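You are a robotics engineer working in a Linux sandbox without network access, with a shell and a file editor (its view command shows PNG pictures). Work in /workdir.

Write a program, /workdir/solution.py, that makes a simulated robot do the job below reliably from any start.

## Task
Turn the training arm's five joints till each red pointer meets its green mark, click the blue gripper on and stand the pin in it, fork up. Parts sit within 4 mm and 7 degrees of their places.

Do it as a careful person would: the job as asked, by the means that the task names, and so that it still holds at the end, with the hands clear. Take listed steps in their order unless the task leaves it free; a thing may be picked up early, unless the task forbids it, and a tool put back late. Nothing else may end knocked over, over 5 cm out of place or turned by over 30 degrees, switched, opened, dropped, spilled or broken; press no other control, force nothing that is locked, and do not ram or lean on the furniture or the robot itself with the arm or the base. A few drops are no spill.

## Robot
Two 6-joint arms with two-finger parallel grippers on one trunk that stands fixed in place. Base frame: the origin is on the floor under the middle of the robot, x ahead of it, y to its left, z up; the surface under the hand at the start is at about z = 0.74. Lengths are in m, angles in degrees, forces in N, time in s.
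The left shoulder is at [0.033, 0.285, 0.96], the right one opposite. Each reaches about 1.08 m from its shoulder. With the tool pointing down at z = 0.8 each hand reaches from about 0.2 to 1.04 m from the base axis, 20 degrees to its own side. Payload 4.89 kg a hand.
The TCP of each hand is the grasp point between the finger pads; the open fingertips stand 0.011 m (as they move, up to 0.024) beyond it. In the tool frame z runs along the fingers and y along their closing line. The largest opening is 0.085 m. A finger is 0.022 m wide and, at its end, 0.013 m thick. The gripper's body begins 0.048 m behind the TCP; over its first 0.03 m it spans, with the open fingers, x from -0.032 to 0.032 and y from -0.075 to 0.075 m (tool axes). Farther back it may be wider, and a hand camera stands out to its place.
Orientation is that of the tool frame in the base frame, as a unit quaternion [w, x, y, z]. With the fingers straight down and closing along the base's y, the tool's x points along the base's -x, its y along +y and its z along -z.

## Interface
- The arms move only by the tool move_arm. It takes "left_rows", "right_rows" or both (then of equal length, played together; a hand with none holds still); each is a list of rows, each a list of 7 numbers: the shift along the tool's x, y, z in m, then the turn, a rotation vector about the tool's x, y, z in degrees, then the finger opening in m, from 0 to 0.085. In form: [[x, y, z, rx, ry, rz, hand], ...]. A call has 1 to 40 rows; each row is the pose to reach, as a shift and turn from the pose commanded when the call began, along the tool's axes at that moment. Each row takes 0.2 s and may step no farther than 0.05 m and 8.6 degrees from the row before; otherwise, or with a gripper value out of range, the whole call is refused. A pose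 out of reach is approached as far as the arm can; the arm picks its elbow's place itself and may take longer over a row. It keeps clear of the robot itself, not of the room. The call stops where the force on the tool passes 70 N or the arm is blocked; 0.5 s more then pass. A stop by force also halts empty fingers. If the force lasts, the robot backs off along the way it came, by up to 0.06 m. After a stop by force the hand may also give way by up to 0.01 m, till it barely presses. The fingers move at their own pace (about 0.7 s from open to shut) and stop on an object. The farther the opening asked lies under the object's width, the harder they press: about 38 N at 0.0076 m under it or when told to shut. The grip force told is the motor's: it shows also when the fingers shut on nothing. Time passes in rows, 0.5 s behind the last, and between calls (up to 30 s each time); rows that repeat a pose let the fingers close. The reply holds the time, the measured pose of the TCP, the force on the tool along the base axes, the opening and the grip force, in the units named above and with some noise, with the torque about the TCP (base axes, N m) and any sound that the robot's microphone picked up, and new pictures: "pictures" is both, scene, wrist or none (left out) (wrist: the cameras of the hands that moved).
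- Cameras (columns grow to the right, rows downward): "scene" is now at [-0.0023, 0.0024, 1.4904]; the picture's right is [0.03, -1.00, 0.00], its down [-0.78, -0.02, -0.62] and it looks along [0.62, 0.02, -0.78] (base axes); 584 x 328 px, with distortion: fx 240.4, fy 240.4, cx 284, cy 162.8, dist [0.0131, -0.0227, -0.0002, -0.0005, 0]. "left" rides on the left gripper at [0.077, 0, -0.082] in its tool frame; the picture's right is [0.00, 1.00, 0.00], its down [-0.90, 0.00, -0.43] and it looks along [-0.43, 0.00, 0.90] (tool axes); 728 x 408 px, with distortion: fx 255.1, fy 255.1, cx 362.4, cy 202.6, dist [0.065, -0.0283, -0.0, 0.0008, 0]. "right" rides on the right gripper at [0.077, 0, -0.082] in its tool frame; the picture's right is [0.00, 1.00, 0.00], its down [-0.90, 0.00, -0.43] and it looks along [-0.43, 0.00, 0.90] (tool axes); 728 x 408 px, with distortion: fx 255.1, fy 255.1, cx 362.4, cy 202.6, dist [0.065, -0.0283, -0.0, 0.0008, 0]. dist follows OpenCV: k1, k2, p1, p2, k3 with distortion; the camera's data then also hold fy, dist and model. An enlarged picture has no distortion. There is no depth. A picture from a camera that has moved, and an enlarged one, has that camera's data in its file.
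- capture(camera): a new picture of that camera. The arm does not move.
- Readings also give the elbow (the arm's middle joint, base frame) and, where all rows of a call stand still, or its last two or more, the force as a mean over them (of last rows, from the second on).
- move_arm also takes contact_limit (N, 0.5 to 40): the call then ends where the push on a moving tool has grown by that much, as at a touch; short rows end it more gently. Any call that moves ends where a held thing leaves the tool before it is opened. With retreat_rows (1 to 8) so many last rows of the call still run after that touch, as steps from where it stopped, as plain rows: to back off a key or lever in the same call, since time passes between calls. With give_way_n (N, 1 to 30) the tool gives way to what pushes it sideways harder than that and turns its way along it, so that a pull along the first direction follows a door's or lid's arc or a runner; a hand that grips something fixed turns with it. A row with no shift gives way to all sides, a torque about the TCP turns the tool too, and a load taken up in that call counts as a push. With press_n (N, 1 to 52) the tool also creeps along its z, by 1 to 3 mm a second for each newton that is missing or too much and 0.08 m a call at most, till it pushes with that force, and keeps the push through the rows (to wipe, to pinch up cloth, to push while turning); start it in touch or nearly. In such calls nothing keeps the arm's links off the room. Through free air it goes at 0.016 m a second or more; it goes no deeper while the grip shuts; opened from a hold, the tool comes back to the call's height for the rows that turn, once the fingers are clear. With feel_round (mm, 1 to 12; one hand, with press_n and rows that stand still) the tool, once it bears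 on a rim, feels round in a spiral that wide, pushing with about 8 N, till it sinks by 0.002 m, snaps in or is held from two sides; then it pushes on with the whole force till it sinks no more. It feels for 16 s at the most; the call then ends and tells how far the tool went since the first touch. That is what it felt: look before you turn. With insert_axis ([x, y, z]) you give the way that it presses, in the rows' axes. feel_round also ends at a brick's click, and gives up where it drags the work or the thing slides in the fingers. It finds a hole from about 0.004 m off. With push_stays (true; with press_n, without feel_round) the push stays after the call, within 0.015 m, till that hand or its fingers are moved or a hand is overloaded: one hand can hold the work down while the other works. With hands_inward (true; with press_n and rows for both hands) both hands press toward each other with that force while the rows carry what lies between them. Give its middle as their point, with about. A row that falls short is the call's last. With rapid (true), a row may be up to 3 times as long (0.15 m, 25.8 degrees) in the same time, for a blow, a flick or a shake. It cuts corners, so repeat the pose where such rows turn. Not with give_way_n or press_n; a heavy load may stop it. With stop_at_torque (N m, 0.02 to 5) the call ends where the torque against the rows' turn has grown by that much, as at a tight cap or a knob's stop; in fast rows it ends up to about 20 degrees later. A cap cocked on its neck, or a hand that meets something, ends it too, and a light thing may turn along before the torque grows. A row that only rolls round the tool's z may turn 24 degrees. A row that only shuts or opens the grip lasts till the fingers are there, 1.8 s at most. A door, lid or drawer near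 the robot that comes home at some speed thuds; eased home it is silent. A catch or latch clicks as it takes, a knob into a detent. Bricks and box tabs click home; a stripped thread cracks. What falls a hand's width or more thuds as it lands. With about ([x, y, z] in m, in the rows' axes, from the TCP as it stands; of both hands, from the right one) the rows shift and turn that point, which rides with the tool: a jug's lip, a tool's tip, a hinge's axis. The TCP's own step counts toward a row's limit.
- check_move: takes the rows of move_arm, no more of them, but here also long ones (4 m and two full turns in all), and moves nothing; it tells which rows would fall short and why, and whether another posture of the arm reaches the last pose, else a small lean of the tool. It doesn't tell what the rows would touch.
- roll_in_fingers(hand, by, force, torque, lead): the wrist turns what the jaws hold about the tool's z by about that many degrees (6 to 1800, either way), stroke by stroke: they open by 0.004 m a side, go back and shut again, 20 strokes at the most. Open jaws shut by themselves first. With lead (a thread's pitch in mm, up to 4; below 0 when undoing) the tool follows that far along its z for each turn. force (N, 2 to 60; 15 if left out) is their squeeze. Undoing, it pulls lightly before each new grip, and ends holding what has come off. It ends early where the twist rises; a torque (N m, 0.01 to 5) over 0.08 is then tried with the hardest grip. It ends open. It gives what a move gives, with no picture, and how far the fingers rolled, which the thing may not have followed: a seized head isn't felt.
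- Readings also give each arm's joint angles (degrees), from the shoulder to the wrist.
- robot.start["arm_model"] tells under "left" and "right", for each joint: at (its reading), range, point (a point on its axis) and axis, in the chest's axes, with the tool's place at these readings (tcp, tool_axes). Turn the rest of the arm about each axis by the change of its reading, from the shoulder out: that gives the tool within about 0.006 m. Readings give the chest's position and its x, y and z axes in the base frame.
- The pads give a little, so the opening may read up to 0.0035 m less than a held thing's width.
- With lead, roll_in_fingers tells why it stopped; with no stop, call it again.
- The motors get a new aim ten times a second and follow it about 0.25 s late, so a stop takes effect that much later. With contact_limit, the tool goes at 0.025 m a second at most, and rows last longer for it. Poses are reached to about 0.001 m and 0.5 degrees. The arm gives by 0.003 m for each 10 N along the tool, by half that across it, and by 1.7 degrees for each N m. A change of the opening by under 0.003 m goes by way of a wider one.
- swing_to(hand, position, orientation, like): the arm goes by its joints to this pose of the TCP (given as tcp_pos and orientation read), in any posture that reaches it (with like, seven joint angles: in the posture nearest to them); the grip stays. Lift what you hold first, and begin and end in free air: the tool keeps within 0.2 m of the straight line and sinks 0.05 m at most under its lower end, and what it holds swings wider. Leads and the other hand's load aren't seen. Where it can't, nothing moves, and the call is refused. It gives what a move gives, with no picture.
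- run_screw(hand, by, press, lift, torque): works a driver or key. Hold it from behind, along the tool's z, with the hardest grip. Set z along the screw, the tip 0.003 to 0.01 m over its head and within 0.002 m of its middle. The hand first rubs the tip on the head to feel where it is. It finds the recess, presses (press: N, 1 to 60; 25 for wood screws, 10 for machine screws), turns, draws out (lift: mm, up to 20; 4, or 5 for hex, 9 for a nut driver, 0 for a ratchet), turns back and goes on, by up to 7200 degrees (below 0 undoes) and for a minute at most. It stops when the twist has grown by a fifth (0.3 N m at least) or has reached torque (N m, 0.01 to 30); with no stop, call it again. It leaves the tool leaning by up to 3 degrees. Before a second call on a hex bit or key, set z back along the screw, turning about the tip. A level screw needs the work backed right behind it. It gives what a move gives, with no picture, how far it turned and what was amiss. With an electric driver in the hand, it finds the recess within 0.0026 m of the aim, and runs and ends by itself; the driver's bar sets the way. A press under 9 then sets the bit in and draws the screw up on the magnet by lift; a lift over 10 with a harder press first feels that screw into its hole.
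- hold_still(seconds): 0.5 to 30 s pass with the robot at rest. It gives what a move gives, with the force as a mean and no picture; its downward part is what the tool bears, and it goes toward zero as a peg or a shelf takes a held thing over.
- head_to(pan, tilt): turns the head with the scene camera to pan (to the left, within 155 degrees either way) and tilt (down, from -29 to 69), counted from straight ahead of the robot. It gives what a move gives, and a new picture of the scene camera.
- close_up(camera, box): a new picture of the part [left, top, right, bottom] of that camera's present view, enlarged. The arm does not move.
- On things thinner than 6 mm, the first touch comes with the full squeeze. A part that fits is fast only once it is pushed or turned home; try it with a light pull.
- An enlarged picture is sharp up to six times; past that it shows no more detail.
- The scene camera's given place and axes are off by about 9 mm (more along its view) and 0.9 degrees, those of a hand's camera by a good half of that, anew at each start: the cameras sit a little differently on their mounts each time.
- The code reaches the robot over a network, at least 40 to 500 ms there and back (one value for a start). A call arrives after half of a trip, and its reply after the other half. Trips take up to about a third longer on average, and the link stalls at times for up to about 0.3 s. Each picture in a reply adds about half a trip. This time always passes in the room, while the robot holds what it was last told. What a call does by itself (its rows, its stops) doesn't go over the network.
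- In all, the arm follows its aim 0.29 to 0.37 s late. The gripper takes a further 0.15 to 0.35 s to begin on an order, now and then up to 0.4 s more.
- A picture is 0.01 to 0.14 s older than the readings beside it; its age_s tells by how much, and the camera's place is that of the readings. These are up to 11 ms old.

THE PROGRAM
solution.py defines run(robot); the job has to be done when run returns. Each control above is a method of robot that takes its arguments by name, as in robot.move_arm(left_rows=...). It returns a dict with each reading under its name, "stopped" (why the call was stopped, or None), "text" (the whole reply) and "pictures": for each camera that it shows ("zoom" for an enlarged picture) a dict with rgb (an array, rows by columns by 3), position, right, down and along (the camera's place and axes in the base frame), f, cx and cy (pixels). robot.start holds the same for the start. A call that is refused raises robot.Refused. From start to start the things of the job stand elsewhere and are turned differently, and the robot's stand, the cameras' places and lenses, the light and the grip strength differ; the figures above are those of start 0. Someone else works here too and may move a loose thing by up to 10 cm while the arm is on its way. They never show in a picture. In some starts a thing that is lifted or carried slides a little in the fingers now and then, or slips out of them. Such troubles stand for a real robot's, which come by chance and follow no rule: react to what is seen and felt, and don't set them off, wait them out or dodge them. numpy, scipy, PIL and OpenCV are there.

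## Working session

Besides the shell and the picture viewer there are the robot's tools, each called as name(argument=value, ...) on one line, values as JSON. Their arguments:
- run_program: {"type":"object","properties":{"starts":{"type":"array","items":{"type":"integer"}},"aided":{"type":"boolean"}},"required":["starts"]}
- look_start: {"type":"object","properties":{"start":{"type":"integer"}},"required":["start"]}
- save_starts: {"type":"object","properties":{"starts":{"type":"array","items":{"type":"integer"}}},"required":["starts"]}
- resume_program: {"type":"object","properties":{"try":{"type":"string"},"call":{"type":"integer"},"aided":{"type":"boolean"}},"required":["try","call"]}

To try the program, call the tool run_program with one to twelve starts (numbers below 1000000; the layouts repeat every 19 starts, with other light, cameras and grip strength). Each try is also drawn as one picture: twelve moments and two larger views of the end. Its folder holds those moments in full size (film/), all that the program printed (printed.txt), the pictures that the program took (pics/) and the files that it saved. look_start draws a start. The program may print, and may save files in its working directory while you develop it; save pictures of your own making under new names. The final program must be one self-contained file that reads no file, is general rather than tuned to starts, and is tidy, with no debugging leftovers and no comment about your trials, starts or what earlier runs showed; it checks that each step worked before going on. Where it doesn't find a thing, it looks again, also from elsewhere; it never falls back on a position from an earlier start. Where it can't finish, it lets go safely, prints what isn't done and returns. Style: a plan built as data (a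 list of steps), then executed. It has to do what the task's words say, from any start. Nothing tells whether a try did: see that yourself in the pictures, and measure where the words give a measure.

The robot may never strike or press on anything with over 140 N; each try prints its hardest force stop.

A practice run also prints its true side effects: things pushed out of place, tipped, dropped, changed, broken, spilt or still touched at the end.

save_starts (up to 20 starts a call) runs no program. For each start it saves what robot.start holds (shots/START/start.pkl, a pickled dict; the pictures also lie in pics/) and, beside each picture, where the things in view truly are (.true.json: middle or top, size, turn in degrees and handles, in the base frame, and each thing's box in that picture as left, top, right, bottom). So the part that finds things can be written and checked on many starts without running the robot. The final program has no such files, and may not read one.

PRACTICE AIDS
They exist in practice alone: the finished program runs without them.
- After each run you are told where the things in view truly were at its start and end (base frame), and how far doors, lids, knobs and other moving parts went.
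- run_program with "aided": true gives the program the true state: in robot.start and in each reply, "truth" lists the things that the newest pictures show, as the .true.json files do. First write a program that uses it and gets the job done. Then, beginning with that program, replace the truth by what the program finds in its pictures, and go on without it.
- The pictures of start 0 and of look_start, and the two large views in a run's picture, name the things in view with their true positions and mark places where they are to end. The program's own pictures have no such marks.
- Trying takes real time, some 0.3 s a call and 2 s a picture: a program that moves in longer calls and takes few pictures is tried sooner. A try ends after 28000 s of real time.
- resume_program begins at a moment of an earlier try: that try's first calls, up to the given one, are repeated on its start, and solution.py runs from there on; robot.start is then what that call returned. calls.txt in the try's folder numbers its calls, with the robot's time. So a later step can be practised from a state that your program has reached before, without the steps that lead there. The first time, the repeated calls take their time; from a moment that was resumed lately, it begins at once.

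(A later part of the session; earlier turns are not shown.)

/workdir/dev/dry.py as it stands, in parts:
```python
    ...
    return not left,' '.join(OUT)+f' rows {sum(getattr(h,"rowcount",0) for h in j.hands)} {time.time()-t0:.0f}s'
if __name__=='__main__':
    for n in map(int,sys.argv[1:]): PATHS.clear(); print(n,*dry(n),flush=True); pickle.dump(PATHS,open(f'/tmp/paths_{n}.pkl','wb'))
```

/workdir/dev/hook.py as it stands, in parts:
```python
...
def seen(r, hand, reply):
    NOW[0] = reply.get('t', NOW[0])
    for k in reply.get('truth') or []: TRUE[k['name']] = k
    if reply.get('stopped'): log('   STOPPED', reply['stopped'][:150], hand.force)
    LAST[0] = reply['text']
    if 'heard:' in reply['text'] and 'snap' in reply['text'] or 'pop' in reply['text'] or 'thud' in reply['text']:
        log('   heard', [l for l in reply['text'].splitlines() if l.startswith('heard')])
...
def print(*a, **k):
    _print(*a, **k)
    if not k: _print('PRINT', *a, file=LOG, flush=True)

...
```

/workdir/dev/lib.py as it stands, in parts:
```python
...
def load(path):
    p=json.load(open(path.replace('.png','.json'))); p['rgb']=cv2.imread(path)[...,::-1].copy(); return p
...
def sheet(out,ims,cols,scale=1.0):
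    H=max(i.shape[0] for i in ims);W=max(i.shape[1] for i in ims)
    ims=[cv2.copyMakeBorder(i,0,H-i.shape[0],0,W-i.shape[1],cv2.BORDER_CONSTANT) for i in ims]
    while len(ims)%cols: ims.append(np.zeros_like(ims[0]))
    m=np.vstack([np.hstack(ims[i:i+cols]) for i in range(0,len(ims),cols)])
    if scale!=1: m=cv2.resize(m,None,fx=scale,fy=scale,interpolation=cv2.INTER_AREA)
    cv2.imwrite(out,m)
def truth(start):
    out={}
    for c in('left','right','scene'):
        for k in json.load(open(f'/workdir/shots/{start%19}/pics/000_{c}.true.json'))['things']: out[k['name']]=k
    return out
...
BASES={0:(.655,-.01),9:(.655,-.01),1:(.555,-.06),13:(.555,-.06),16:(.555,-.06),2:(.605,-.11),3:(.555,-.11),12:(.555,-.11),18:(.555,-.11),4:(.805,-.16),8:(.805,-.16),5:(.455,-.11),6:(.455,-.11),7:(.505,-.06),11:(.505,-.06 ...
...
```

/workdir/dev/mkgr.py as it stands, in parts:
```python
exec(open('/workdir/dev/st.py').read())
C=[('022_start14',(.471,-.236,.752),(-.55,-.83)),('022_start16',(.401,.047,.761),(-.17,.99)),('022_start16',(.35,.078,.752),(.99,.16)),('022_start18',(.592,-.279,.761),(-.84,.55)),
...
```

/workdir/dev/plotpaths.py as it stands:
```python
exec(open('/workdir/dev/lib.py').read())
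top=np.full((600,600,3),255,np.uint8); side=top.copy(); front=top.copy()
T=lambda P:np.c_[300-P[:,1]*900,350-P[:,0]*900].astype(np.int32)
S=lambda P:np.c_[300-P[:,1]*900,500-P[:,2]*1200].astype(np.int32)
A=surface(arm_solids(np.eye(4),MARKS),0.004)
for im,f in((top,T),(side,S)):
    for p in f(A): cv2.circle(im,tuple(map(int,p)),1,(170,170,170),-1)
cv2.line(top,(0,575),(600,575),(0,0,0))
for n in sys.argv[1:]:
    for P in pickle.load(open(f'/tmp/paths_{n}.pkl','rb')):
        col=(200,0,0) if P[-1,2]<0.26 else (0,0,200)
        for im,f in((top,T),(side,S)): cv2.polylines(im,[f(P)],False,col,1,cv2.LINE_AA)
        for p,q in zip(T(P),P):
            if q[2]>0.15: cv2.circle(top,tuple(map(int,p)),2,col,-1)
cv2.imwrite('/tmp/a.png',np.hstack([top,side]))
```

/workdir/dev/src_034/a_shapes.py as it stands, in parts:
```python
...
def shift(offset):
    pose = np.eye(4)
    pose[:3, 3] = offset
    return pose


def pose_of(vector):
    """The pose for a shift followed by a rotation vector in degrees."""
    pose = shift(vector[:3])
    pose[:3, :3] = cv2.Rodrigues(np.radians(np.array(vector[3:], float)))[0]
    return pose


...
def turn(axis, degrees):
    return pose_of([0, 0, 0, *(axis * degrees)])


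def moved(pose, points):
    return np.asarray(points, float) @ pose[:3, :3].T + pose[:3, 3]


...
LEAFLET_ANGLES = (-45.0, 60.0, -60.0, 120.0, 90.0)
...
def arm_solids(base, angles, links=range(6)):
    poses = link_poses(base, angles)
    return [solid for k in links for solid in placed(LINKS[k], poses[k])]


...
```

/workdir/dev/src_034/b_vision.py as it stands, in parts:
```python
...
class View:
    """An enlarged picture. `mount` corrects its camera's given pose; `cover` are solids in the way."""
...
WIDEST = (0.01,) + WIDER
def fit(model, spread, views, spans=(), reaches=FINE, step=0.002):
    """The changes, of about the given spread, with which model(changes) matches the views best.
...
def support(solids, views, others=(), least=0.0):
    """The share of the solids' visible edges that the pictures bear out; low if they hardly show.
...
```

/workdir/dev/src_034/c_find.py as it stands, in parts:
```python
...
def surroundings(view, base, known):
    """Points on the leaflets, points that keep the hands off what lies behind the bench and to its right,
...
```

View /tmp/a.png

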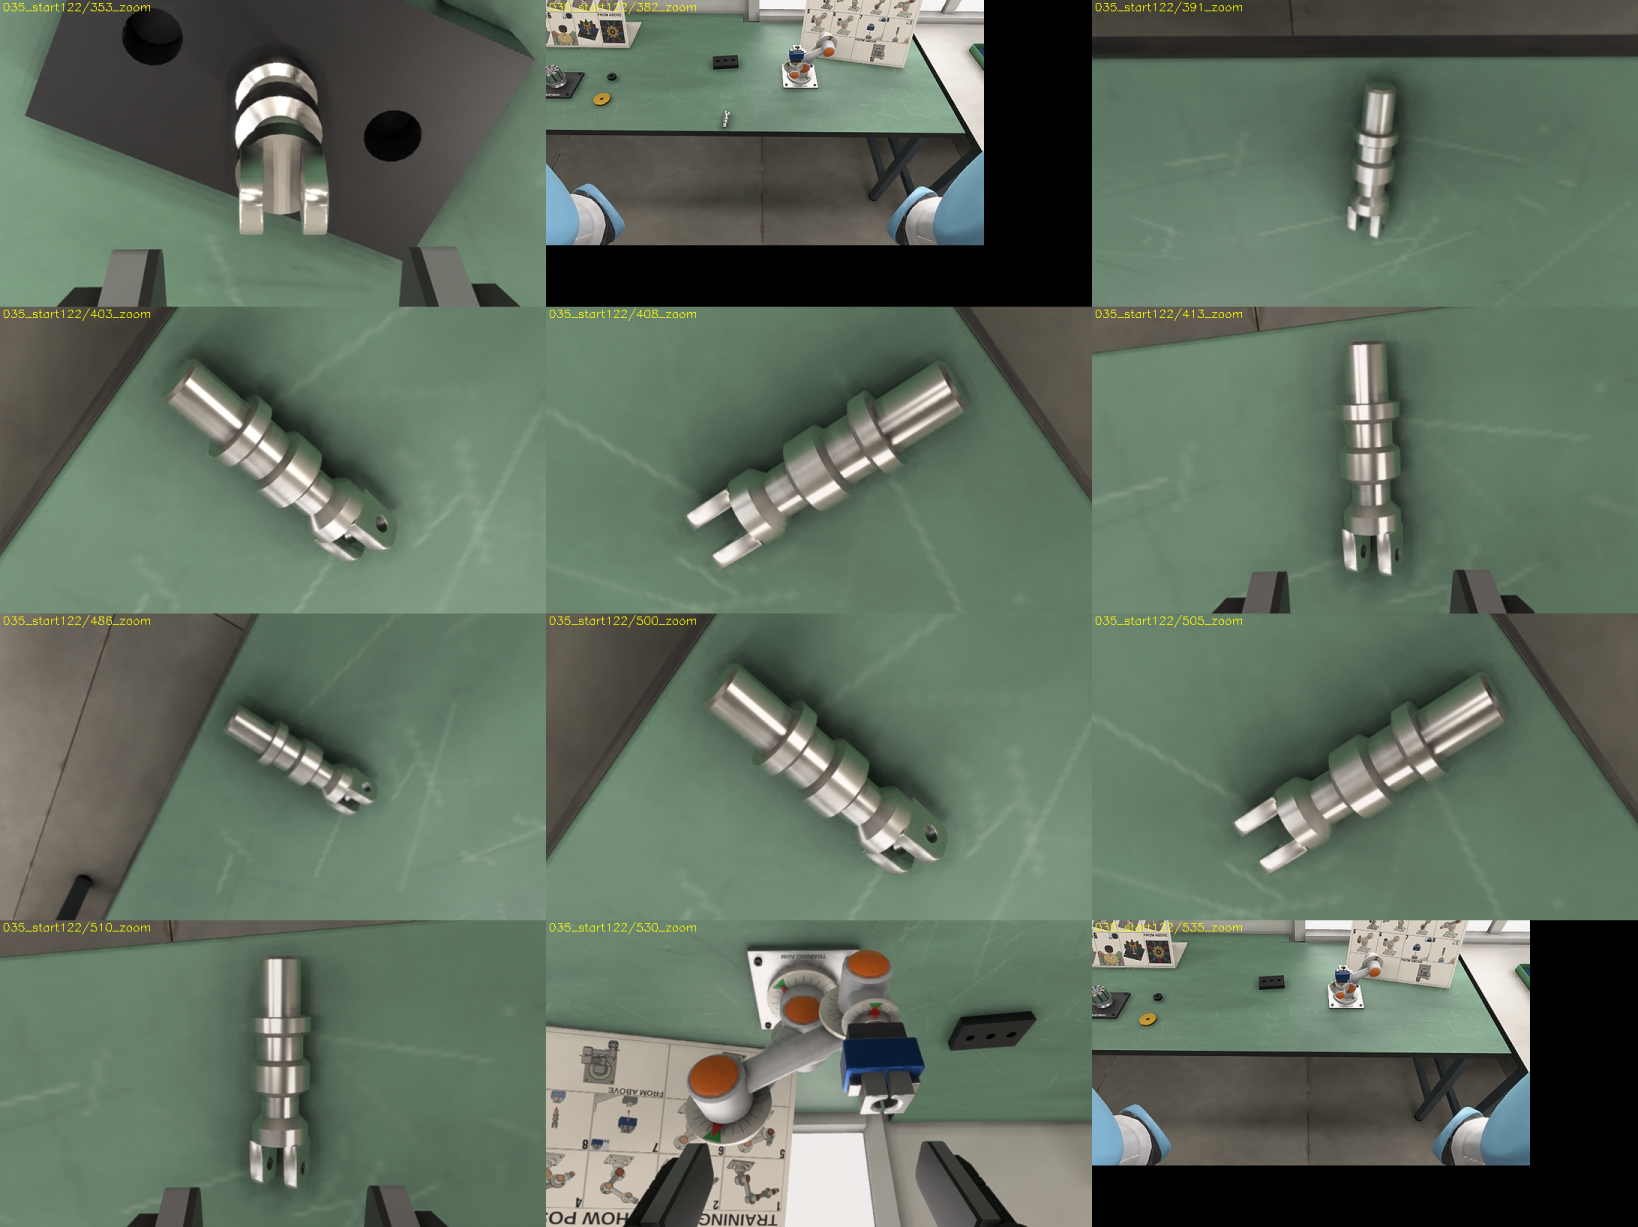

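```bash
cd /workdir; cat dev/lib.py; export OMP_NUM_THREADS=1; (time (seq 0 18 | xargs -P 2 -n 1 python3 dev/dry.py)) 2>&1 | cut -c1-260; python3 dev/plotpaths.py $(seq 0 18)
```

```text
import glob,json,pickle,sys
exec(''.join(open(f).read() for f in sorted(glob.glob('/workdir/src/*.py'))))
def load(path):
    p=json.load(open(path.replace('.png','.json'))); p['rgb']=cv2.imread(path)[...,::-1].copy(); return p
def asview(rgb,f,c,given,mount=np.zeros(6)):
    return View(dict(rgb=rgb,f=f,cx=c[0]+.5,cy=c[1]+.5,position=given[:3,3],right=given[:3,0],down=given[:3,1],along=given[:3,2]),mount)
def draw(view,solids,step=0.002,col=(0,255,255),im=None,k=1,all_edges=False):
    if im is None: im=cv2.resize(view.rgb[...,::-1],None,fx=k,fy=k,interpolation=cv2.INTER_CUBIC)
    if all_edges: solids=[s._replace(edges=['side','top','foot']) for s in solids]
    e=view.edges(solids,step)
    for p in e.pixel: cv2.circle(im,tuple(int(round(v*16)) for v in (p+.5)*k-.5),10,col,-1,cv2.LINE_AA,4)
    return im
def sheet(out,ims,cols,scale=1.0):
    H=max(i.shape[0] for i in ims);W=max(i.shape[1] for i in ims)
    ims=[cv2.copyMakeBorder(i,0,H-i.shape[0],0,W-i.shape[1],cv2.BORDER_CONSTANT) for i in ims]
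    while len(ims)%cols: ims.append(np.zeros_like(ims[0]))
    m=np.vstack([np.hstack(ims[i:i+cols]) for i in range(0,len(ims),cols)])
    if scale!=1: m=cv2.resize(m,None,fx=scale,fy=scale,interpolation=cv2.INTER_AREA)
    cv2.imwrite(out,m)
def truth(start):
    out={}
    for c in('left','right','scene'):
        for k in json.load(open(f'/workdir/shots/{start%19}/pics/000_{c}.true.json'))['things']: out[k['name']]=k
    return out
class Fake:
    class Refused(Exception): pass
    def __init__(s,n): s.start=pickle.load(open(f'/workdir/shots/{n%19}/start.pkl','rb'))
BASES={0:(.655,-.01),9:(.655,-.01),1:(.555,-.06),13:(.555,-.06),16:(.555,-.06),2:(.605,-.11),3:(.555,-.11),12:(.555,-.11),18:(.555,-.11),4:(.805,-.16),8:(.805,-.16),5:(.455,-.11),6:(.455,-.11),7:(.505,-.06),11:(.505,-.06),17:(.505,-.06),10:(.505,-.11),14:(.605,-.01),15:(.555,-.16)}
def fakejob(n):
    j=Job(Fake(n)); j.base=shift((*BASES[n],0.7393)); t=truth(n)
    L=t.get('leaflet') or truth(4)['leaflet']
    P=shift((*L['centre'][:2],0.74))@turn(Z,L['yaw']+90)
    x,y=BASES[n]; j.around=Surroundings(moved(P,[(-0.097,y,z) for y in np.arange(-.21,.21,.008) for z in np.arange(0,.3,.015)]),np.array(list(product(np.arange(x-.264,x+.42,.04),y-0.4-np.arange(.02,.3,.04),[0.81]))),x-0.264,y-0.4)
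    return j,t
np.set_printoptions(precision=3,suppress=True,linewidth=200)
1 True r7/24 r30/24 r30/24 r30/34 r30/34 r0/21 r15/42 [36 rows, 10 high, z0.25 x-0.12] >15| r0/18 [18 rows, 11 high, z0.29 x-0.12] >0| rows 915 27s
0 True r7/24 r30/24 r30/24 r30/34 r30/34 r0/21 r0/25 [27 rows, 9 high, z0.25 x-0.20] >0| r15/18 [16 rows, 13 high, z0.29 x-0.17] >15| rows 920 29s
2 True r7/24 r30/24 r30/24 r30/34 r30/34 r0/21 r30/42 [28 rows, 10 high, z0.25 x-0.12] >30| r0/18 [15 rows, 11 high, z0.29 x-0.12] >0| rows 936 25s
3 True r7/24 r30/24 r30/24 r30/34 r30/34 r0/21 r15/42 [31 rows, 8 high, z0.25 x-0.20] >15| l0/18 [14 rows, 11 high, z0.30 x-0.12] >0| rows 922 28s
4 True r0/24 r30/24 r30/24 r30/34 r30/34 r0/21 r0/25 [35 rows, 9 high, z0.25 x-0.20] >0| NOVIEW(0.27, 20, 8) l0/18 [15 rows, 11 high, z0.29 x-0.12] >0| rows 973 22s
5 True r7/24 r30/24 r30/24 r30/34 r30/34 r0/21 r30/42 [50 rows, 37 high, z0.33 x-0.12] >30| l0/18 [19 rows, 10 high, z0.30 x-0.14] >0| rows 987 38s
6 True r0/25 ASIDE[ 0.36 -0.31]1 r7/24 r30/24 r30/24 r30/34 r30/34 r0/21 r0/25 [31 rows, 10 high, z0.25 x-0.21] >0| r0/18 [14 rows, 11 high, z0.29 x-0.12] >0| rows 938 35s
7 True r7/24 r30/24 r30/24 r30/34 r30/34 r0/21 r15/25 [38 rows, 10 high, z0.25 x-0.21] >15| r0/18 [20 rows, 11 high, z0.29 x-0.15] >0| rows 910 19s
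9 True r7/24 r30/24 r30/24 r30/34 r30/34 r0/21 r0/42 [19 rows, 9 high, z0.25 x-0.21] >0| r0/18 [19 rows, 12 high, z0.29 x-0.12] >0| rows 909 16s
8 True r0/24 r30/24 r30/24 r30/34 r30/34 r0/21 r15/42 [19 rows, 9 high, z0.25 x-0.17] >15| NOVIEW(0.27, 20, 8) l0/18 [23 rows, 10 high, z0.30 x-0.12] >0| rows 931 20s
11 True r7/24 r30/24 r30/24 r30/34 r30/34 r0/21 r0/25 [40 rows, 9 high, z0.25 x-0.21] >0| r0/18 [15 rows, 12 high, z0.29 x-0.12] >0| rows 895 19s
10 True r7/24 r30/24 r30/24 r30/34 r30/34 r0/21 r0/25 [43 rows, 36 high, z0.25 x-0.12] >0| r0/18 [14 rows, 11 high, z0.29 x-0.12] >0| rows 879 30s
12 True r7/24 r30/24 r30/24 r30/34 r30/34 r0/21 r0/25 [47 rows, 9 high, z0.25 x-0.21] >0| l0/18 [17 rows, 10 high, z0.30 x-0.12] >0| rows 952 19s
13 True r7/24 r30/24 r30/24 r30/34 r30/34 r0/21 r30/25 [18 rows, 12 high, z0.24 x-0.17] >30| r0/18 [14 rows, 11 high, z0.29 x-0.12] >0| rows 923 22s
14 True r7/24 r30/24 r30/24 r30/34 r30/34 r0/21 r15/42 [33 rows, 9 high, z0.25 x-0.20] >15| r0/18 [14 rows, 11 high, z0.29 x-0.12] >0| rows 911 18s
15 True r7/24 r30/24 r30/24 r30/34 r30/34 r0/21 l30/42 [12 rows, 9 high, z0.25 x-0.18] >30| l0/18 [16 rows, 12 high, z0.29 x-0.12] >0| rows 937 22s
16 True r7/24 r30/24 r30/24 r30/34 r30/34 r0/21 r15/42 [14 rows, 9 high, z0.25 x-0.18] >15| r0/18 [15 rows, 11 high, z0.29 x-0.12] >0| rows 875 18s
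17 True r7/24 r30/24 r30/24 r30/34 r30/34 r0/21 r0/25 [27 rows, 9 high, z0.25 x-0.20] >0| r0/18 [27 rows, 12 high, z0.29 x-0.12] >0| rows 899 20s
18 True r7/24 r30/24 r30/24 r30/34 r30/34 r0/21 r30/42 [30 rows, 10 high, z0.25 x-0.18] >30| r0/18 [18 rows, 11 high, z0.29 x-0.12] >0| rows 894 19s

real	3m50.694s
user	7m31.261s
sys	0m1.704s
```

View /tmp/a.png

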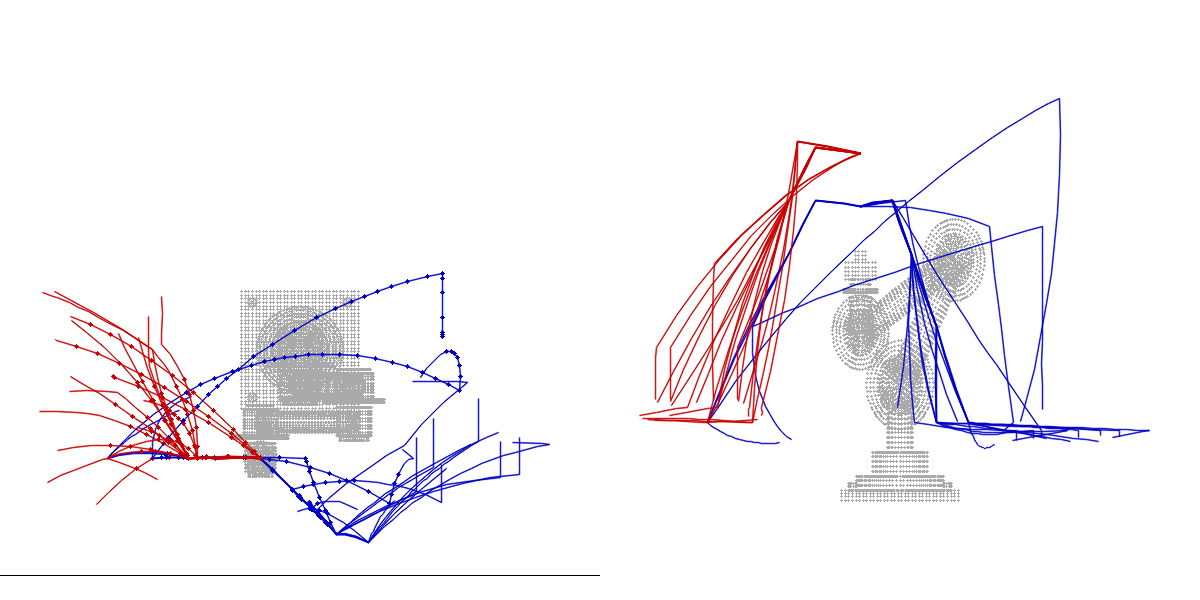

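```bash
cd /workdir; cat dev/drops.py; python3 - <<'E'
import json
t=json.load(open('shots/0/pics/000_scene.true.json'))
for k in t['things']:
    if 'pin' in k['name'] or 'leaf' in k['name'] or 'gripper' in k['name']: print(k)
E
```

```text
# ======================= test: let the part fall on the way, several times a try
DROPS = {'blue gripper': 1, 'pin': 1}
class Dropped(Exception): pass
RNG = [None]
_bring = Job.bring
def bring(j, targets, height):
    h = j.hand; name = h.load[0].name
    if targets[0][2, 3] < 0.85 or not DROPS[name]: return _bring(j, targets, height)
    if RNG[0] is None: RNG[0] = np.random.default_rng(int(h.pose[0, 3] * 1e6))
    def follow(poses, **k):
        DROPS[name] -= 1
        n = RNG[0].integers(1, len(poses))
        if not Hand.follow(h, poses[:n], **k): return False
        log('DROP', name, n, 'of', len(poses), 'at', v6(h.pose @ h.load[1])[:3] - v6(j.base)[:3])
        h.opening = min(0.085, h.width + 0.01); h.load = None
        Hand.follow(h, poses[n:n + 4]); raise Dropped
    h.follow = follow
    try: return _bring(j, targets, height)
    finally: del h.follow
Job.bring = bring
_mount = Job.mount
def mount(j, part):
    try: _mount(j, part)
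    except Dropped: j.recover()
Job.mount = mount
PLAN = [s._replace(runs=25) if s.runs == 12 else s for s in PLAN]
MOST_SETBACKS = 4
{'name': 'sample clevis pin', 'centre': [0.475, 0.222, 0.778], 'size': [0.018, 0.018, 0.068], 'yaw': -94.0, 'tilt': 0, 'foot_top_z': [0.744, 0.812], 'box': [224, 173, 232, 185]}
{'name': 'blue gripper', 'centre': [0.587, -0.254, 0.759], 'size': [0.042, 0.025, 0.038], 'yaw': -133.0, 'tilt': 0, 'foot_top_z': [0.74, 0.777], 'box': [347, 156, 360, 169]}
{'name': 'black pin block', 'centre': [0.475, 0.222, 0.749], 'size': [0.1, 0.06, 0.018], 'yaw': -118.0, 'tilt': 0, 'foot_top_z': [0.74, 0.758], 'box': [213, 172, 246, 197]}
{'name': 'leaflet', 'centre': [0.872, -0.298, 0.873], 'size': [0.42, 0.193, 0.265], 'yaw': -79.0, 'tilt': 0, 'foot_top_z': [0.74, 1.005], 'box': [306, 55, 412, 137]}
```

```bash
cd /workdir; cat src/b_vision.py
```

```text
# ---------------------------------------------------------------- fitting shapes to pictures

def _strokes(start, end, size, step):
    """Points along a straight edge, short of its corners, and their direction."""
    start, end = np.array(start, float), np.array(end, float)
    count = max(2, int(norm((end - start) * size) / step))
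    margin = min(0.15, 1 / count)
    return start + np.outer(np.linspace(margin, 1 - margin, count), end - start), np.tile(end - start, (count, 1))


def edge_points(solid, eye, step):
    """The edges of a solid that face the eye: points and tangents in its unit coordinates."""
    eye = moved(inv(solid.map), eye)
    size = norm(solid.map[:3, :3], axis=0)
    found = [(np.zeros((0, 3)), np.zeros((0, 3)))]
    if solid.round:
        if "side" in solid.edges and norm(eye[:2]) > 1.05:
            for sign in (-1, 1):
                a = np.arctan2(eye[1], eye[0]) + sign * np.arccos(1 / norm(eye[:2]))
                found.append(_strokes([np.cos(a), np.sin(a), -1], [np.cos(a), np.sin(a), 1], size, step))
        a = np.linspace(0, 2 * np.pi, max(12, int(2 * np.pi * size[0] / step)), endpoint=False)
        ring = np.c_[np.cos(a), np.sin(a), 0 * a]
        wall = ring @ eye > 1
        for name, end in (("top", 1), ("foot", -1)):
            face = eye[2] * end > 1
            seen = (wall | face) & (name in solid.edges) | (wall ^ face) & ("outline" in solid.edges)
            found.append((ring[seen] + end * Z, np.cross(Z, ring[seen])))
        if "arch" in solid.edges:
            found = [(points[points[:, 0] < 0], tangents[points[:, 0] < 0]) for points, tangents in found]
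    else:
        core = 1 - solid.bevel / size
        for axis, u, v in product(range(3), (-1, 1), (-1, 1)):
            signs, along = np.roll([0.0, u, v], axis), np.eye(3)[axis] * core
            faces = np.sum(signs * eye > core)
            name = ("foot", "side", "top")[int(signs[2]) + 1]
            if faces and name in solid.edges or faces == 1 and "outline" in solid.edges:
                across = np.abs(np.cross(along, (eye - signs * core) * size))
                middle = signs * (core + (1 - core) * across / norm(across))
                found.append(_strokes(middle - along, middle + along, size, step))
    return np.vstack([f[0] for f in found]), np.vstack([f[1] for f in found])


def in_the_way(points, eye, solids):
    """The indices of the solids that may lie between the eye and the points."""
    maps = np.array([solid.map for solid in solids])
    radii, towards = norm(maps[:, :3, :3], axis=(1, 2)), maps[:, :3, 3] - eye
    rays = (points - eye) / norm(points - eye, axis=1, keepdims=True)
    ahead = np.max(rays @ towards.T, axis=0, initial=0)
    return np.flatnonzero((towards ** 2).sum(1) - ahead ** 2 < radii ** 2)


def hidden(points, eye, solids, owners=-1):
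    """Which points lie behind a solid other than their owner."""
    behind = np.zeros(len(points), bool)
    length = norm(points - eye, axis=1)
    for index in in_the_way(points, eye, solids):
        solid = solids[index]
        unit = inv(solid.map)
        origin, rays = moved(unit, eye), (points - eye) @ unit[:3, :3].T + 1e-12
        first, second = (-1 - origin) / rays, (1 - origin) / rays
        enter, leave = np.minimum(first, second), np.maximum(first, second)
        if solid.round:
            a, b = (rays[:, :2] ** 2).sum(1), rays[:, :2] @ origin[:2]
            root = np.sqrt(np.maximum(b * b - a * (origin[:2] @ origin[:2] - 1), 0))
            enter[:, :2], leave[:, :2] = ((-b - root) / a)[:, None], ((-b + root) / a)[:, None]
        enter, leave = enter.max(1), leave.min(1)
        behind |= (enter < leave) & (leave > 0) & (enter < 1 - 0.0004 / length) & (owners != index)
    return behind


def camera_pose(picture):
    pose = shift(picture["position"])
    pose[:3, :3] = Rotation.from_matrix(
        np.column_stack([picture[axis] for axis in ("right", "down", "along")])).as_matrix()
    return pose


Edges = namedtuple("Edges", "owner unit pixel normal scale")


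class View:
    """An enlarged picture. `mount` corrects its camera's given pose; `cover` are solids in the way."""

    def __init__(self, picture, mount, cover=()):
        self.rgb = np.ascontiguousarray(picture["rgb"])
        self.focal, self.centre = picture["f"], np.array([picture["cx"], picture["cy"]]) - 0.5
        self.given, self.cover = camera_pose(picture), list(cover)
        self.pose = self.given @ pose_of(mount)
        self.tones = np.sqrt(self.rgb.astype(np.float32) * 255)
        self.soft = cv2.GaussianBlur(self.tones, (0, 0), 0.9)
        self.flows = {}

    def pixels(self, points):
        local = (points - self.pose[:3, 3]) @ self.pose[:3, :3]
        return local[..., :2] / np.maximum(local[..., 2:], 1e-3) * self.focal + self.centre

    def scale(self, points):
        """Pixels per metre at the points."""
        return self.focal / np.maximum((points - self.pose[:3, 3]) @ self.pose[:3, 2], 1e-3)

    def on_level(self, pixels, height):
        """Where the rays through the pixels meet a level plane."""
        flat = (np.asarray(pixels, float) - self.centre) / self.focal
        rays = flat @ self.pose[:3, :2].T + self.pose[:3, 2]
        return self.pose[:3, 3] + rays * (height - self.pose[2, 3]) / np.minimum(rays[..., 2:], -1e-3)

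    def inside(self, pixels):
        return ((pixels > 4) & (pixels < np.array(self.rgb.shape[1::-1]) - 5)).all(-1)

    def edges(self, solids, step):
        """The solids' edges as they would show in this picture."""
        eye = self.pose[:3, 3]
        found = {k: edge_points(solid, eye, step) for k, solid in enumerate(solids) if solid.edges}
        owner = np.concatenate([np.full(len(points), k) for k, (points, _) in found.items()])
        unit, tangent = map(np.vstack, zip(*found.values()))
        points = on_solids(solids, owner, unit)
        pixel = self.pixels(points)
        along = self.pixels(on_solids(solids, owner, unit + 0.01 * tangent)) - pixel
        normal = along[:, ::-1] * (-1, 1) / (norm(along, axis=1, keepdims=True) + 1e-12)
        seen = self.inside(pixel) & ~hidden(points, eye, solids + self.cover, owner)
        return Edges(owner[seen], unit[seen], pixel[seen], normal[seen], self.scale(points)[seen])

    def nearest(self, edges, reach):
        """For each edge point, the offset in pixels to the likeliest edge in the picture, and its weight."""
        reach = np.maximum(reach * edges.scale, 2.0)[:, None]
        steps = np.arange(-np.ceil(reach.max()) - 2, np.ceil(reach.max()) + 3)
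        across = edges.pixel[:, None] + steps[:, None] * edges.normal[:, None]
        along = (edges.normal[:, ::-1] * (1, -1))[:, None]
        profile = sum(sampled(self.soft, across + k * along) for k in (-2, 0, 2)) / 3
        slope = norm(profile[:, 2:] - profile[:, :-2], axis=2)
        before, at, after = slope[:, :-2], slope[:, 1:-1], slope[:, 2:]
        offset = steps[2:-2] + 0.5 * (before - after) / np.minimum(before - 2 * at + after, -1e-6)
        peak = (at >= before) & (at > after) & (at > 6) & (np.abs(offset) < reach)
        merit = np.where(peak, np.sqrt(at) * np.exp(-(steps[2:-2] / reach) ** 2), 0)
        best = np.arange(len(merit)), merit.argmax(1)
        return np.where(peak, offset, 0)[best], np.where(peak, np.minimum(at / 25, 1), 0)[best]

    def flow(self, blur):
        """The direction of the picture's edges as a doubled angle, of length 1 where they are clear."""
        if blur not in self.flows:
            soft = cv2.GaussianBlur(self.tones, (0, 0), 0.8 * blur + 0.5)
            gx, gy = (cv2.Sobel(soft, -1, *order) * blur / 4 for order in ((1, 0), (0, 1)))
            xx, yy, xy = (gx * gx).sum(2), (gy * gy).sum(2), (gx * gy).sum(2)
            self.flows[blur] = np.dstack([xx - yy, 2 * xy]) / (xx + yy + 15 ** 2)[..., None]
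        return self.flows[blur]

    def best_slide(self, edges, span, grain):
        """The slide in pixels, within span, that lays the edges best on the picture's, and its score."""
        if len(edges.pixel) < 10:
            return np.zeros(2), 0.0
        scale = np.median(edges.scale)
        blur = max(1, int(grain * scale))
        steps = np.arange(-int(span * scale / blur), int(span * scale / blur) + 1) * float(blur)
        slides = np.stack(np.meshgrid(steps, steps), -1).reshape(-1, 2)
        some = np.linspace(0, len(edges.pixel) - 1, min(len(edges.pixel), 250)).astype(int)
        nx, ny = edges.normal[some].T
        flow = sampled(self.flow(blur), edges.pixel[some, None] + slides, cv2.BORDER_CONSTANT)
        scores = np.einsum("psk,kp->s", flow, np.array([nx * nx - ny * ny, 2 * nx * ny])) / len(some)
        return slides[scores.argmax()], float(scores.max())


def sampled(image, pixels, border=cv2.BORDER_REPLICATE):
    return cv2.remap(image, pixels.astype(np.float32), None, cv2.INTER_LINEAR, borderMode=border)


def on_solids(solids, owner, unit):
    maps = np.array([solid.map for solid in solids])[owner]
    return np.einsum("nij,nj->ni", maps[:, :3, :3], unit) + maps[:, :3, 3]


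FINE = (0.003, 0.002, 0.0015, 0.001, 0.0007)
WIDER = (0.006, 0.004) + FINE
WIDEST = (0.01,) + WIDER


def fit(model, spread, views, spans=(), reaches=FINE, step=0.002):
    """The changes, of about the given spread, with which model(changes) matches the views best.

    The model returns solids and may move the views' cameras. Each of the spans first
    slides the whole outline by up to that far; the reaches then bound the search per point.
    """
    spread = np.array(spread, float)
    free = np.flatnonzero(spread)
    changes = np.zeros(len(spread))
    for span, reach in [(span, 0.003) for span in spans] + [(0, reach) for reach in reaches]:
        solids = model(changes)
        matches = []
        for view in views:
            edges = view.edges(solids, step)
            if len(edges.pixel):
                if span:
                    edges = edges._replace(pixel=edges.pixel + view.best_slide(edges, span, span / 20)[0])
                offset, weight = view.nearest(edges, reach)
                matches.append((view, edges, edges.pixel + offset[:, None] * edges.normal, weight))
        if not matches:
            break

        def misses(trial):
            shapes = model(trial)
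            return np.concatenate([
                ((view.pixels(on_solids(shapes, e.owner, e.unit)) - target) * e.normal).sum(1) / e.scale
                for view, e, target, _ in matches])

        miss, strength = misses(changes), np.concatenate([match[3] for match in matches])
        slopes = np.column_stack([misses(changes + nudge) - miss for nudge in np.diag(spread / 1000)[free]]) * 1000
        prior, move = changes[free] / spread[free], np.zeros(len(free))
        for _ in range(6):
            weight = strength / (1 + ((miss + slopes @ move) / (span / 2 or reach / 3)) ** 2) ** 2 / MM ** 2
            move = -np.linalg.solve(slopes.T @ (slopes * weight[:, None]) + np.eye(len(free)),
                                    slopes.T @ (weight * miss) + prior)
        changes[free] += move * spread[free]
    model(changes)
    return changes


def support(solids, views, others=(), least=0.0):
    """The share of the solids' visible edges that the pictures bear out; low if they hardly show.

    At the least, that share of all their edges counts as visible.
    """
    hits, count = [], 0
    for view in views:
        edges = view.edges(solids + unlined(others), 0.0015)
        count += least and sum(len(edge_points(solid, view.pose[:3, 3], 0.0015)[0]) for solid in solids)
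        if len(edges.pixel):
            offset, weight = view.nearest(edges, 0.001)
            hits += list((weight > 0) & (np.abs(offset) < np.maximum(0.0005 * edges.scale, 0.8)))
    return sum(hits) / (max(len(hits), least * count) + 10)


def unlined(solids):
    """The solids as mere cover, with no edges to match."""
    return [solid._replace(edges=[]) for solid in solids]
```

```bash
cd /workdir; cat dev/st.py; cat > dev/wallcheck.py <<'E'
exec(open('/workdir/dev/st.py').read())
def leafpts(n):
    L=truth(n).get('leaflet') or dict(centre=[0.989,-0.392],yaw=-100)
    P=shift((*L['centre'][:2],0.74))@turn(Z,L['yaw']+90)
    return moved(P,[(-0.097+s*0.097,y,s*0.265) for y in np.linspace(-.21,.21,22) for s in np.linspace(0,1,8)])
if __name__=='__main__':
  ims=[]
  for r in sorted(glob.glob('runs/034_*')+glob.glob('runs/030_*')):
    n=int(r.split('start')[1])
    s=pickle.load(open(r+'/state_6.pkl','rb')); W=s['job']['around'][1][0]; b=s['job']['base']
    T=leafpts(n); d=KDTree(W).query(T)[0]
    print(r[5:],n%19,'worst %.3f'%d.max(),'share>3cm %.2f'%(d>0.03).mean(),T[d.argmax()].round(2), 'known' if truth(n).get('leaflet') else '')
    im=np.full((250,400,3),255,np.uint8); f=lambda p:(int(200-(p[1]-b[1,3])*300),int(200-(p[0]-b[0,3])*300))
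    for p in T: cv2.circle(im,f(p),1,(0,0,255),-1)
    for p in W: cv2.circle(im,f(p),1,(0,0,0),-1)
    cv2.circle(im,f(b[:3,3]),19,(255,0,0)); cv2.putText(im,str(n)+'/'+str(n%19),(3,14),0,.5,(0,0,0)); ims.append(im)
  sheet('/tmp/a.png',ims,4)
E
OMP_NUM_THREADS=1 python3 dev/wallcheck.py
```

```text
"""load a saved state offline: j = state('022_start18', 34)"""
exec(open('/workdir/dev/lib.py').read())
PARTS = {p.name: p for p in (GRIPPER, PIN)}
def unplain(v):
    if isinstance(v, tuple) and len(v) == 2 and isinstance(v[0], str) and v[0] == '#view':
        d = v[1]; P = d['pose']
        return View(dict(rgb=cv2.imdecode(d['jpg'], 1), f=d['f'], cx=d['c'][0], cy=d['c'][1], position=P[:3, 3], right=P[:3, 0], down=P[:3, 1], along=P[:3, 2]), np.zeros(6))
    if isinstance(v, tuple) and len(v) == 2 and isinstance(v[0], str) and v[0][0] == '#': return PARTS[v[1]] if v[0] == '#part' else (Solid if v[0] == '#solid' else Surroundings)(*v[1])
    if isinstance(v, (list, tuple)): return type(v)(unplain(x) for x in v)
    if isinstance(v, dict): return {k: unplain(x) for k, x in v.items()}
    return v
def state(run,n):
    s=pickle.load(open(f'/workdir/runs/{run}/state_{n}.pkl','rb'))
    def make(cls,d):
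        o=cls.__new__(cls); o.__dict__.update(unplain(d)); o.robot=None; return o
    j=make(Job,s['job']); j.head=make(Head,s['head']); j.hands=[make(Hand,h) for h in s['hands']]; j.hand=j.hands[s['hand']]
    if hasattr(j,'walls'): j.around=Surroundings(j.walls[j.walls[:,0]<j.walls[:,0].max()] if len(j.walls) else j.walls,j.walls[-1080:],j.edge if hasattr(j,'edge') else 0.2,-0.6)
    for h in j.hands: h.dead_ends=getattr(h,'dead_ends',[])
    return j
Hand.first_missed=lambda *a:None
def pics_at(run,place,j,most=0.3,first=0):
    """hand close-ups centred on a place"""
    out=[]
    for f in sorted(glob.glob(f'/workdir/runs/{run}/pics/*_zoom.json'),key=lambda f:int(f.split('/')[-1].split('_')[0])):
        p=json.load(open(f)); l=moved(inv(camera_pose(p)),place)
        if int(f.split('/')[-1].split('_')[0])<first or not 0<l[2]<most: continue
        px=l[:2]/l[2]*p['f']+(p['cx'],p['cy'])
        if norm(px-(364,204))<120: out.append(f.replace('.json','.png'))
    return outTraceback (most recent call last):
  File "/workdir/dev/wallcheck.py", line 10, in <module>
    s=pickle.load(open(r+'/state_6.pkl','rb')); W=s['job']['around'][1][0]; b=s['job']['base']
                                                  ~~~~~~~~^^^^^^^^^^
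KeyError: 'around'
```

View /tmp/a.png

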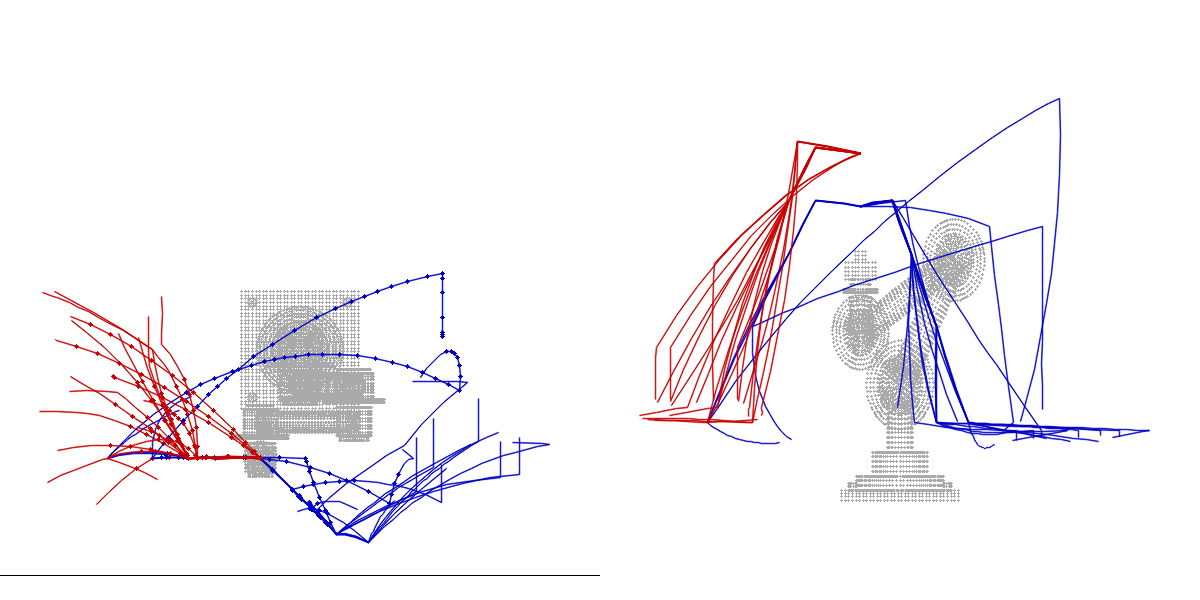

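```bash
cd /workdir; cat > dev/wallprep.py <<'E'
exec(open('/workdir/dev/st.py').read())
out={}
for r in sorted(glob.glob('runs/035_*')+glob.glob('runs/034_*')+glob.glob('runs/030_*')):
    n=int(r.split('start')[1]); base=shift((*BASES[n%19],0.7393))
    a=View(load(r+'/pics/006_zoom.png'),np.zeros(6))
    def model(c):
        a.pose=a.given@pose_of(c); return arm_solids(base,LEAFLET_ANGLES)
    m=fit(model,[.006]*3+[.6]*3,[a],spans=(0.04,0.012),reaches=WIDEST)
    print(n,'%.2f'%support(arm_solids(base,LEAFLET_ANGLES),[a]),end='; ')
    out[n]=(r+'/pics/005_zoom.png',m)
pickle.dump(out,open('dev/wallprep.pkl','wb'))
E
cat > dev/wallcheck.py <<'E'
exec(open('/workdir/dev/st.py').read())
def leafpts(n):
    L=truth(n).get('leaflet') or dict(centre=[0.989,-0.392],yaw=-100)
    P=shift((*L['centre'][:2],0.74))@turn(Z,L['yaw']+90)
    return moved(P,[(-0.097+s*0.097,y,s*0.265) for y in np.linspace(-.21,.21,22) for s in np.linspace(0,1,8)])
if __name__=='__main__':
  ims=[]; seen=set(); rep=[]
  for n,(f,m) in pickle.load(open('dev/wallprep.pkl','rb')).items():
    b=shift((*BASES[n%19],0.7393)); v=View(load(f),m)
    W=surroundings(v,b,arm_solids(b,LEAFLET_ANGLES)).walls
    T=leafpts(n); d=KDTree(W).query(T)[0]
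    rep.append('%d/%d:%.0f(%d)'%(n,n%19,1000*d.max(),len(W)))
    if n%19 in seen and n!=121: continue
    seen.add(n%19)
    im=np.full((220,400,3),255,np.uint8); f=lambda p:(int(230-(p[1]-b[1,3])*300),int(190-(p[0]-b[0,3])*300))
    for p in T: cv2.circle(im,f(p),1,(0,0,255),-1)
    for p in W: cv2.circle(im,f(p),1,(0,0,0),-1)
    cv2.circle(im,f(b[:3,3]),19,(255,0,0)); cv2.putText(im,str(n)+'/'+str(n%19),(3,14),0,.5,(0,0,0)); ims.append(im)
  print(*rep); sheet('/tmp/a.png',ims,4)
E
export OMP_NUM_THREADS=1; python3 dev/wallprep.py; python3 dev/wallcheck.py
```

```text
58 0.88; 61 0.75; 62 0.88; 64 0.89; 67 0.90; 68 0.79; 69 0.88; 70 0.89; 72 0.90; 73 0.90; 74 0.89; 75 0.88; 100 0.88; 101 0.90; 102 0.86; Traceback (most recent call last):
  File "/workdir/dev/wallprep.py", line 5, in <module>
    a=View(load(r+'/pics/006_zoom.png'),np.zeros(6))
           ~~~~^^^^^^^^^^^^^^^^^^^^^^^^
  File "<string>", line 4, in load
FileNotFoundError: [Errno 2] No such file or directory: 'runs/034_start103/pics/006_zoom.json'
Traceback (most recent call last):
  File "/workdir/dev/wallcheck.py", line 8, in <module>
    for n,(f,m) in pickle.load(open('dev/wallprep.pkl','rb')).items():
                               ~~~~^^^^^^^^^^^^^^^^^^^^^^^^^
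FileNotFoundError: [Errno 2] No such file or directory: 'dev/wallprep.pkl'
```

View /tmp/a.png

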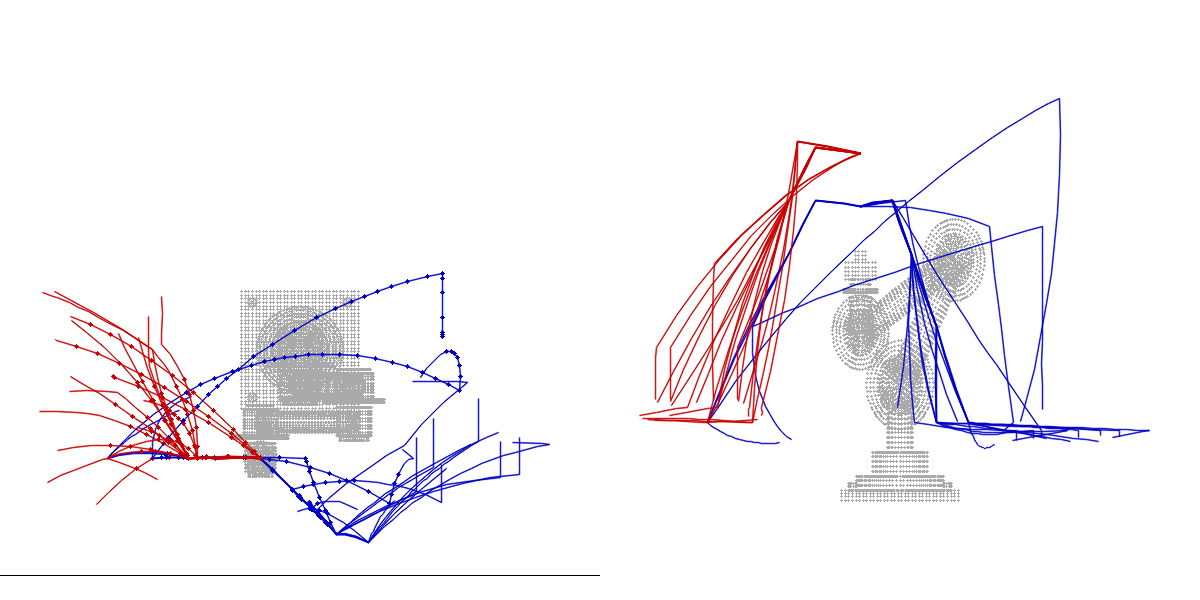

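```bash
cd /workdir; python3 - <<'E'
s=open('dev/wallprep.py').read()
s=s.replace("a=View(load(r+'/pics/006_zoom.png'),np.zeros(6))","Zs=sorted(glob.glob(r+'/pics/0??_zoom.png')); a=View(load(Zs[1]),np.zeros(6))").replace("r+'/pics/005_zoom.png'","Zs[0]")
open('dev/wallprep.py','w').write(s)
E
export OMP_NUM_THREADS=1; rm /tmp/a.png; python3 dev/wallprep.py; python3 dev/wallcheck.py
```

```text
58 0.88; 61 0.75; 62 0.88; 64 0.89; 67 0.90; 68 0.79; 69 0.88; 70 0.89; 72 0.90; 73 0.90; 74 0.89; 75 0.88; 100 0.88; 101 0.90; 102 0.86; 103 0.81; 104 0.81; 105 0.91; 106 0.79; 107 0.87; 108 0.84; 109 0.88; 110 0.82; 111 0.88; 112 0.88; 113 0.86; 114 0.82; 115 0.88; 116 0.86; 117 0.85; 118 0.77; 119 0.82; 120 0.85; 121 0.88; 122 0.82; 123 0.80; 58/1:53(3060) 61/4:61(2950) 62/5:50(3400) 64/7:91(2840) 67/10:55(3200) 68/11:42(2930) 69/12:100(3220) 70/13:69(2970) 72/15:48(3380) 73/16:125(2860) 74/17:62(2770) 75/18:63(3040) 100/5:56(3490) 101/6:71(3310) 102/7:122(2700) 103/8:62(2950) 104/9:57(3330) 105/10:55(3130) 106/11:54(3130) 107/12:118(3020) 108/13:81(2610) 109/14:46(3130) 110/15:63(3310) 111/16:113(2790) 112/17:64(2750) 113/18:57(3110) 114/0:39(3220) 115/1:59(3130) 116/2:66(3110) 117/3:91(2880) 118/4:47(2950) 119/5:59(3220) 120/6:60(3290) 121/7:107(2840) 122/8:65(2700) 123/9:55(3200)
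```

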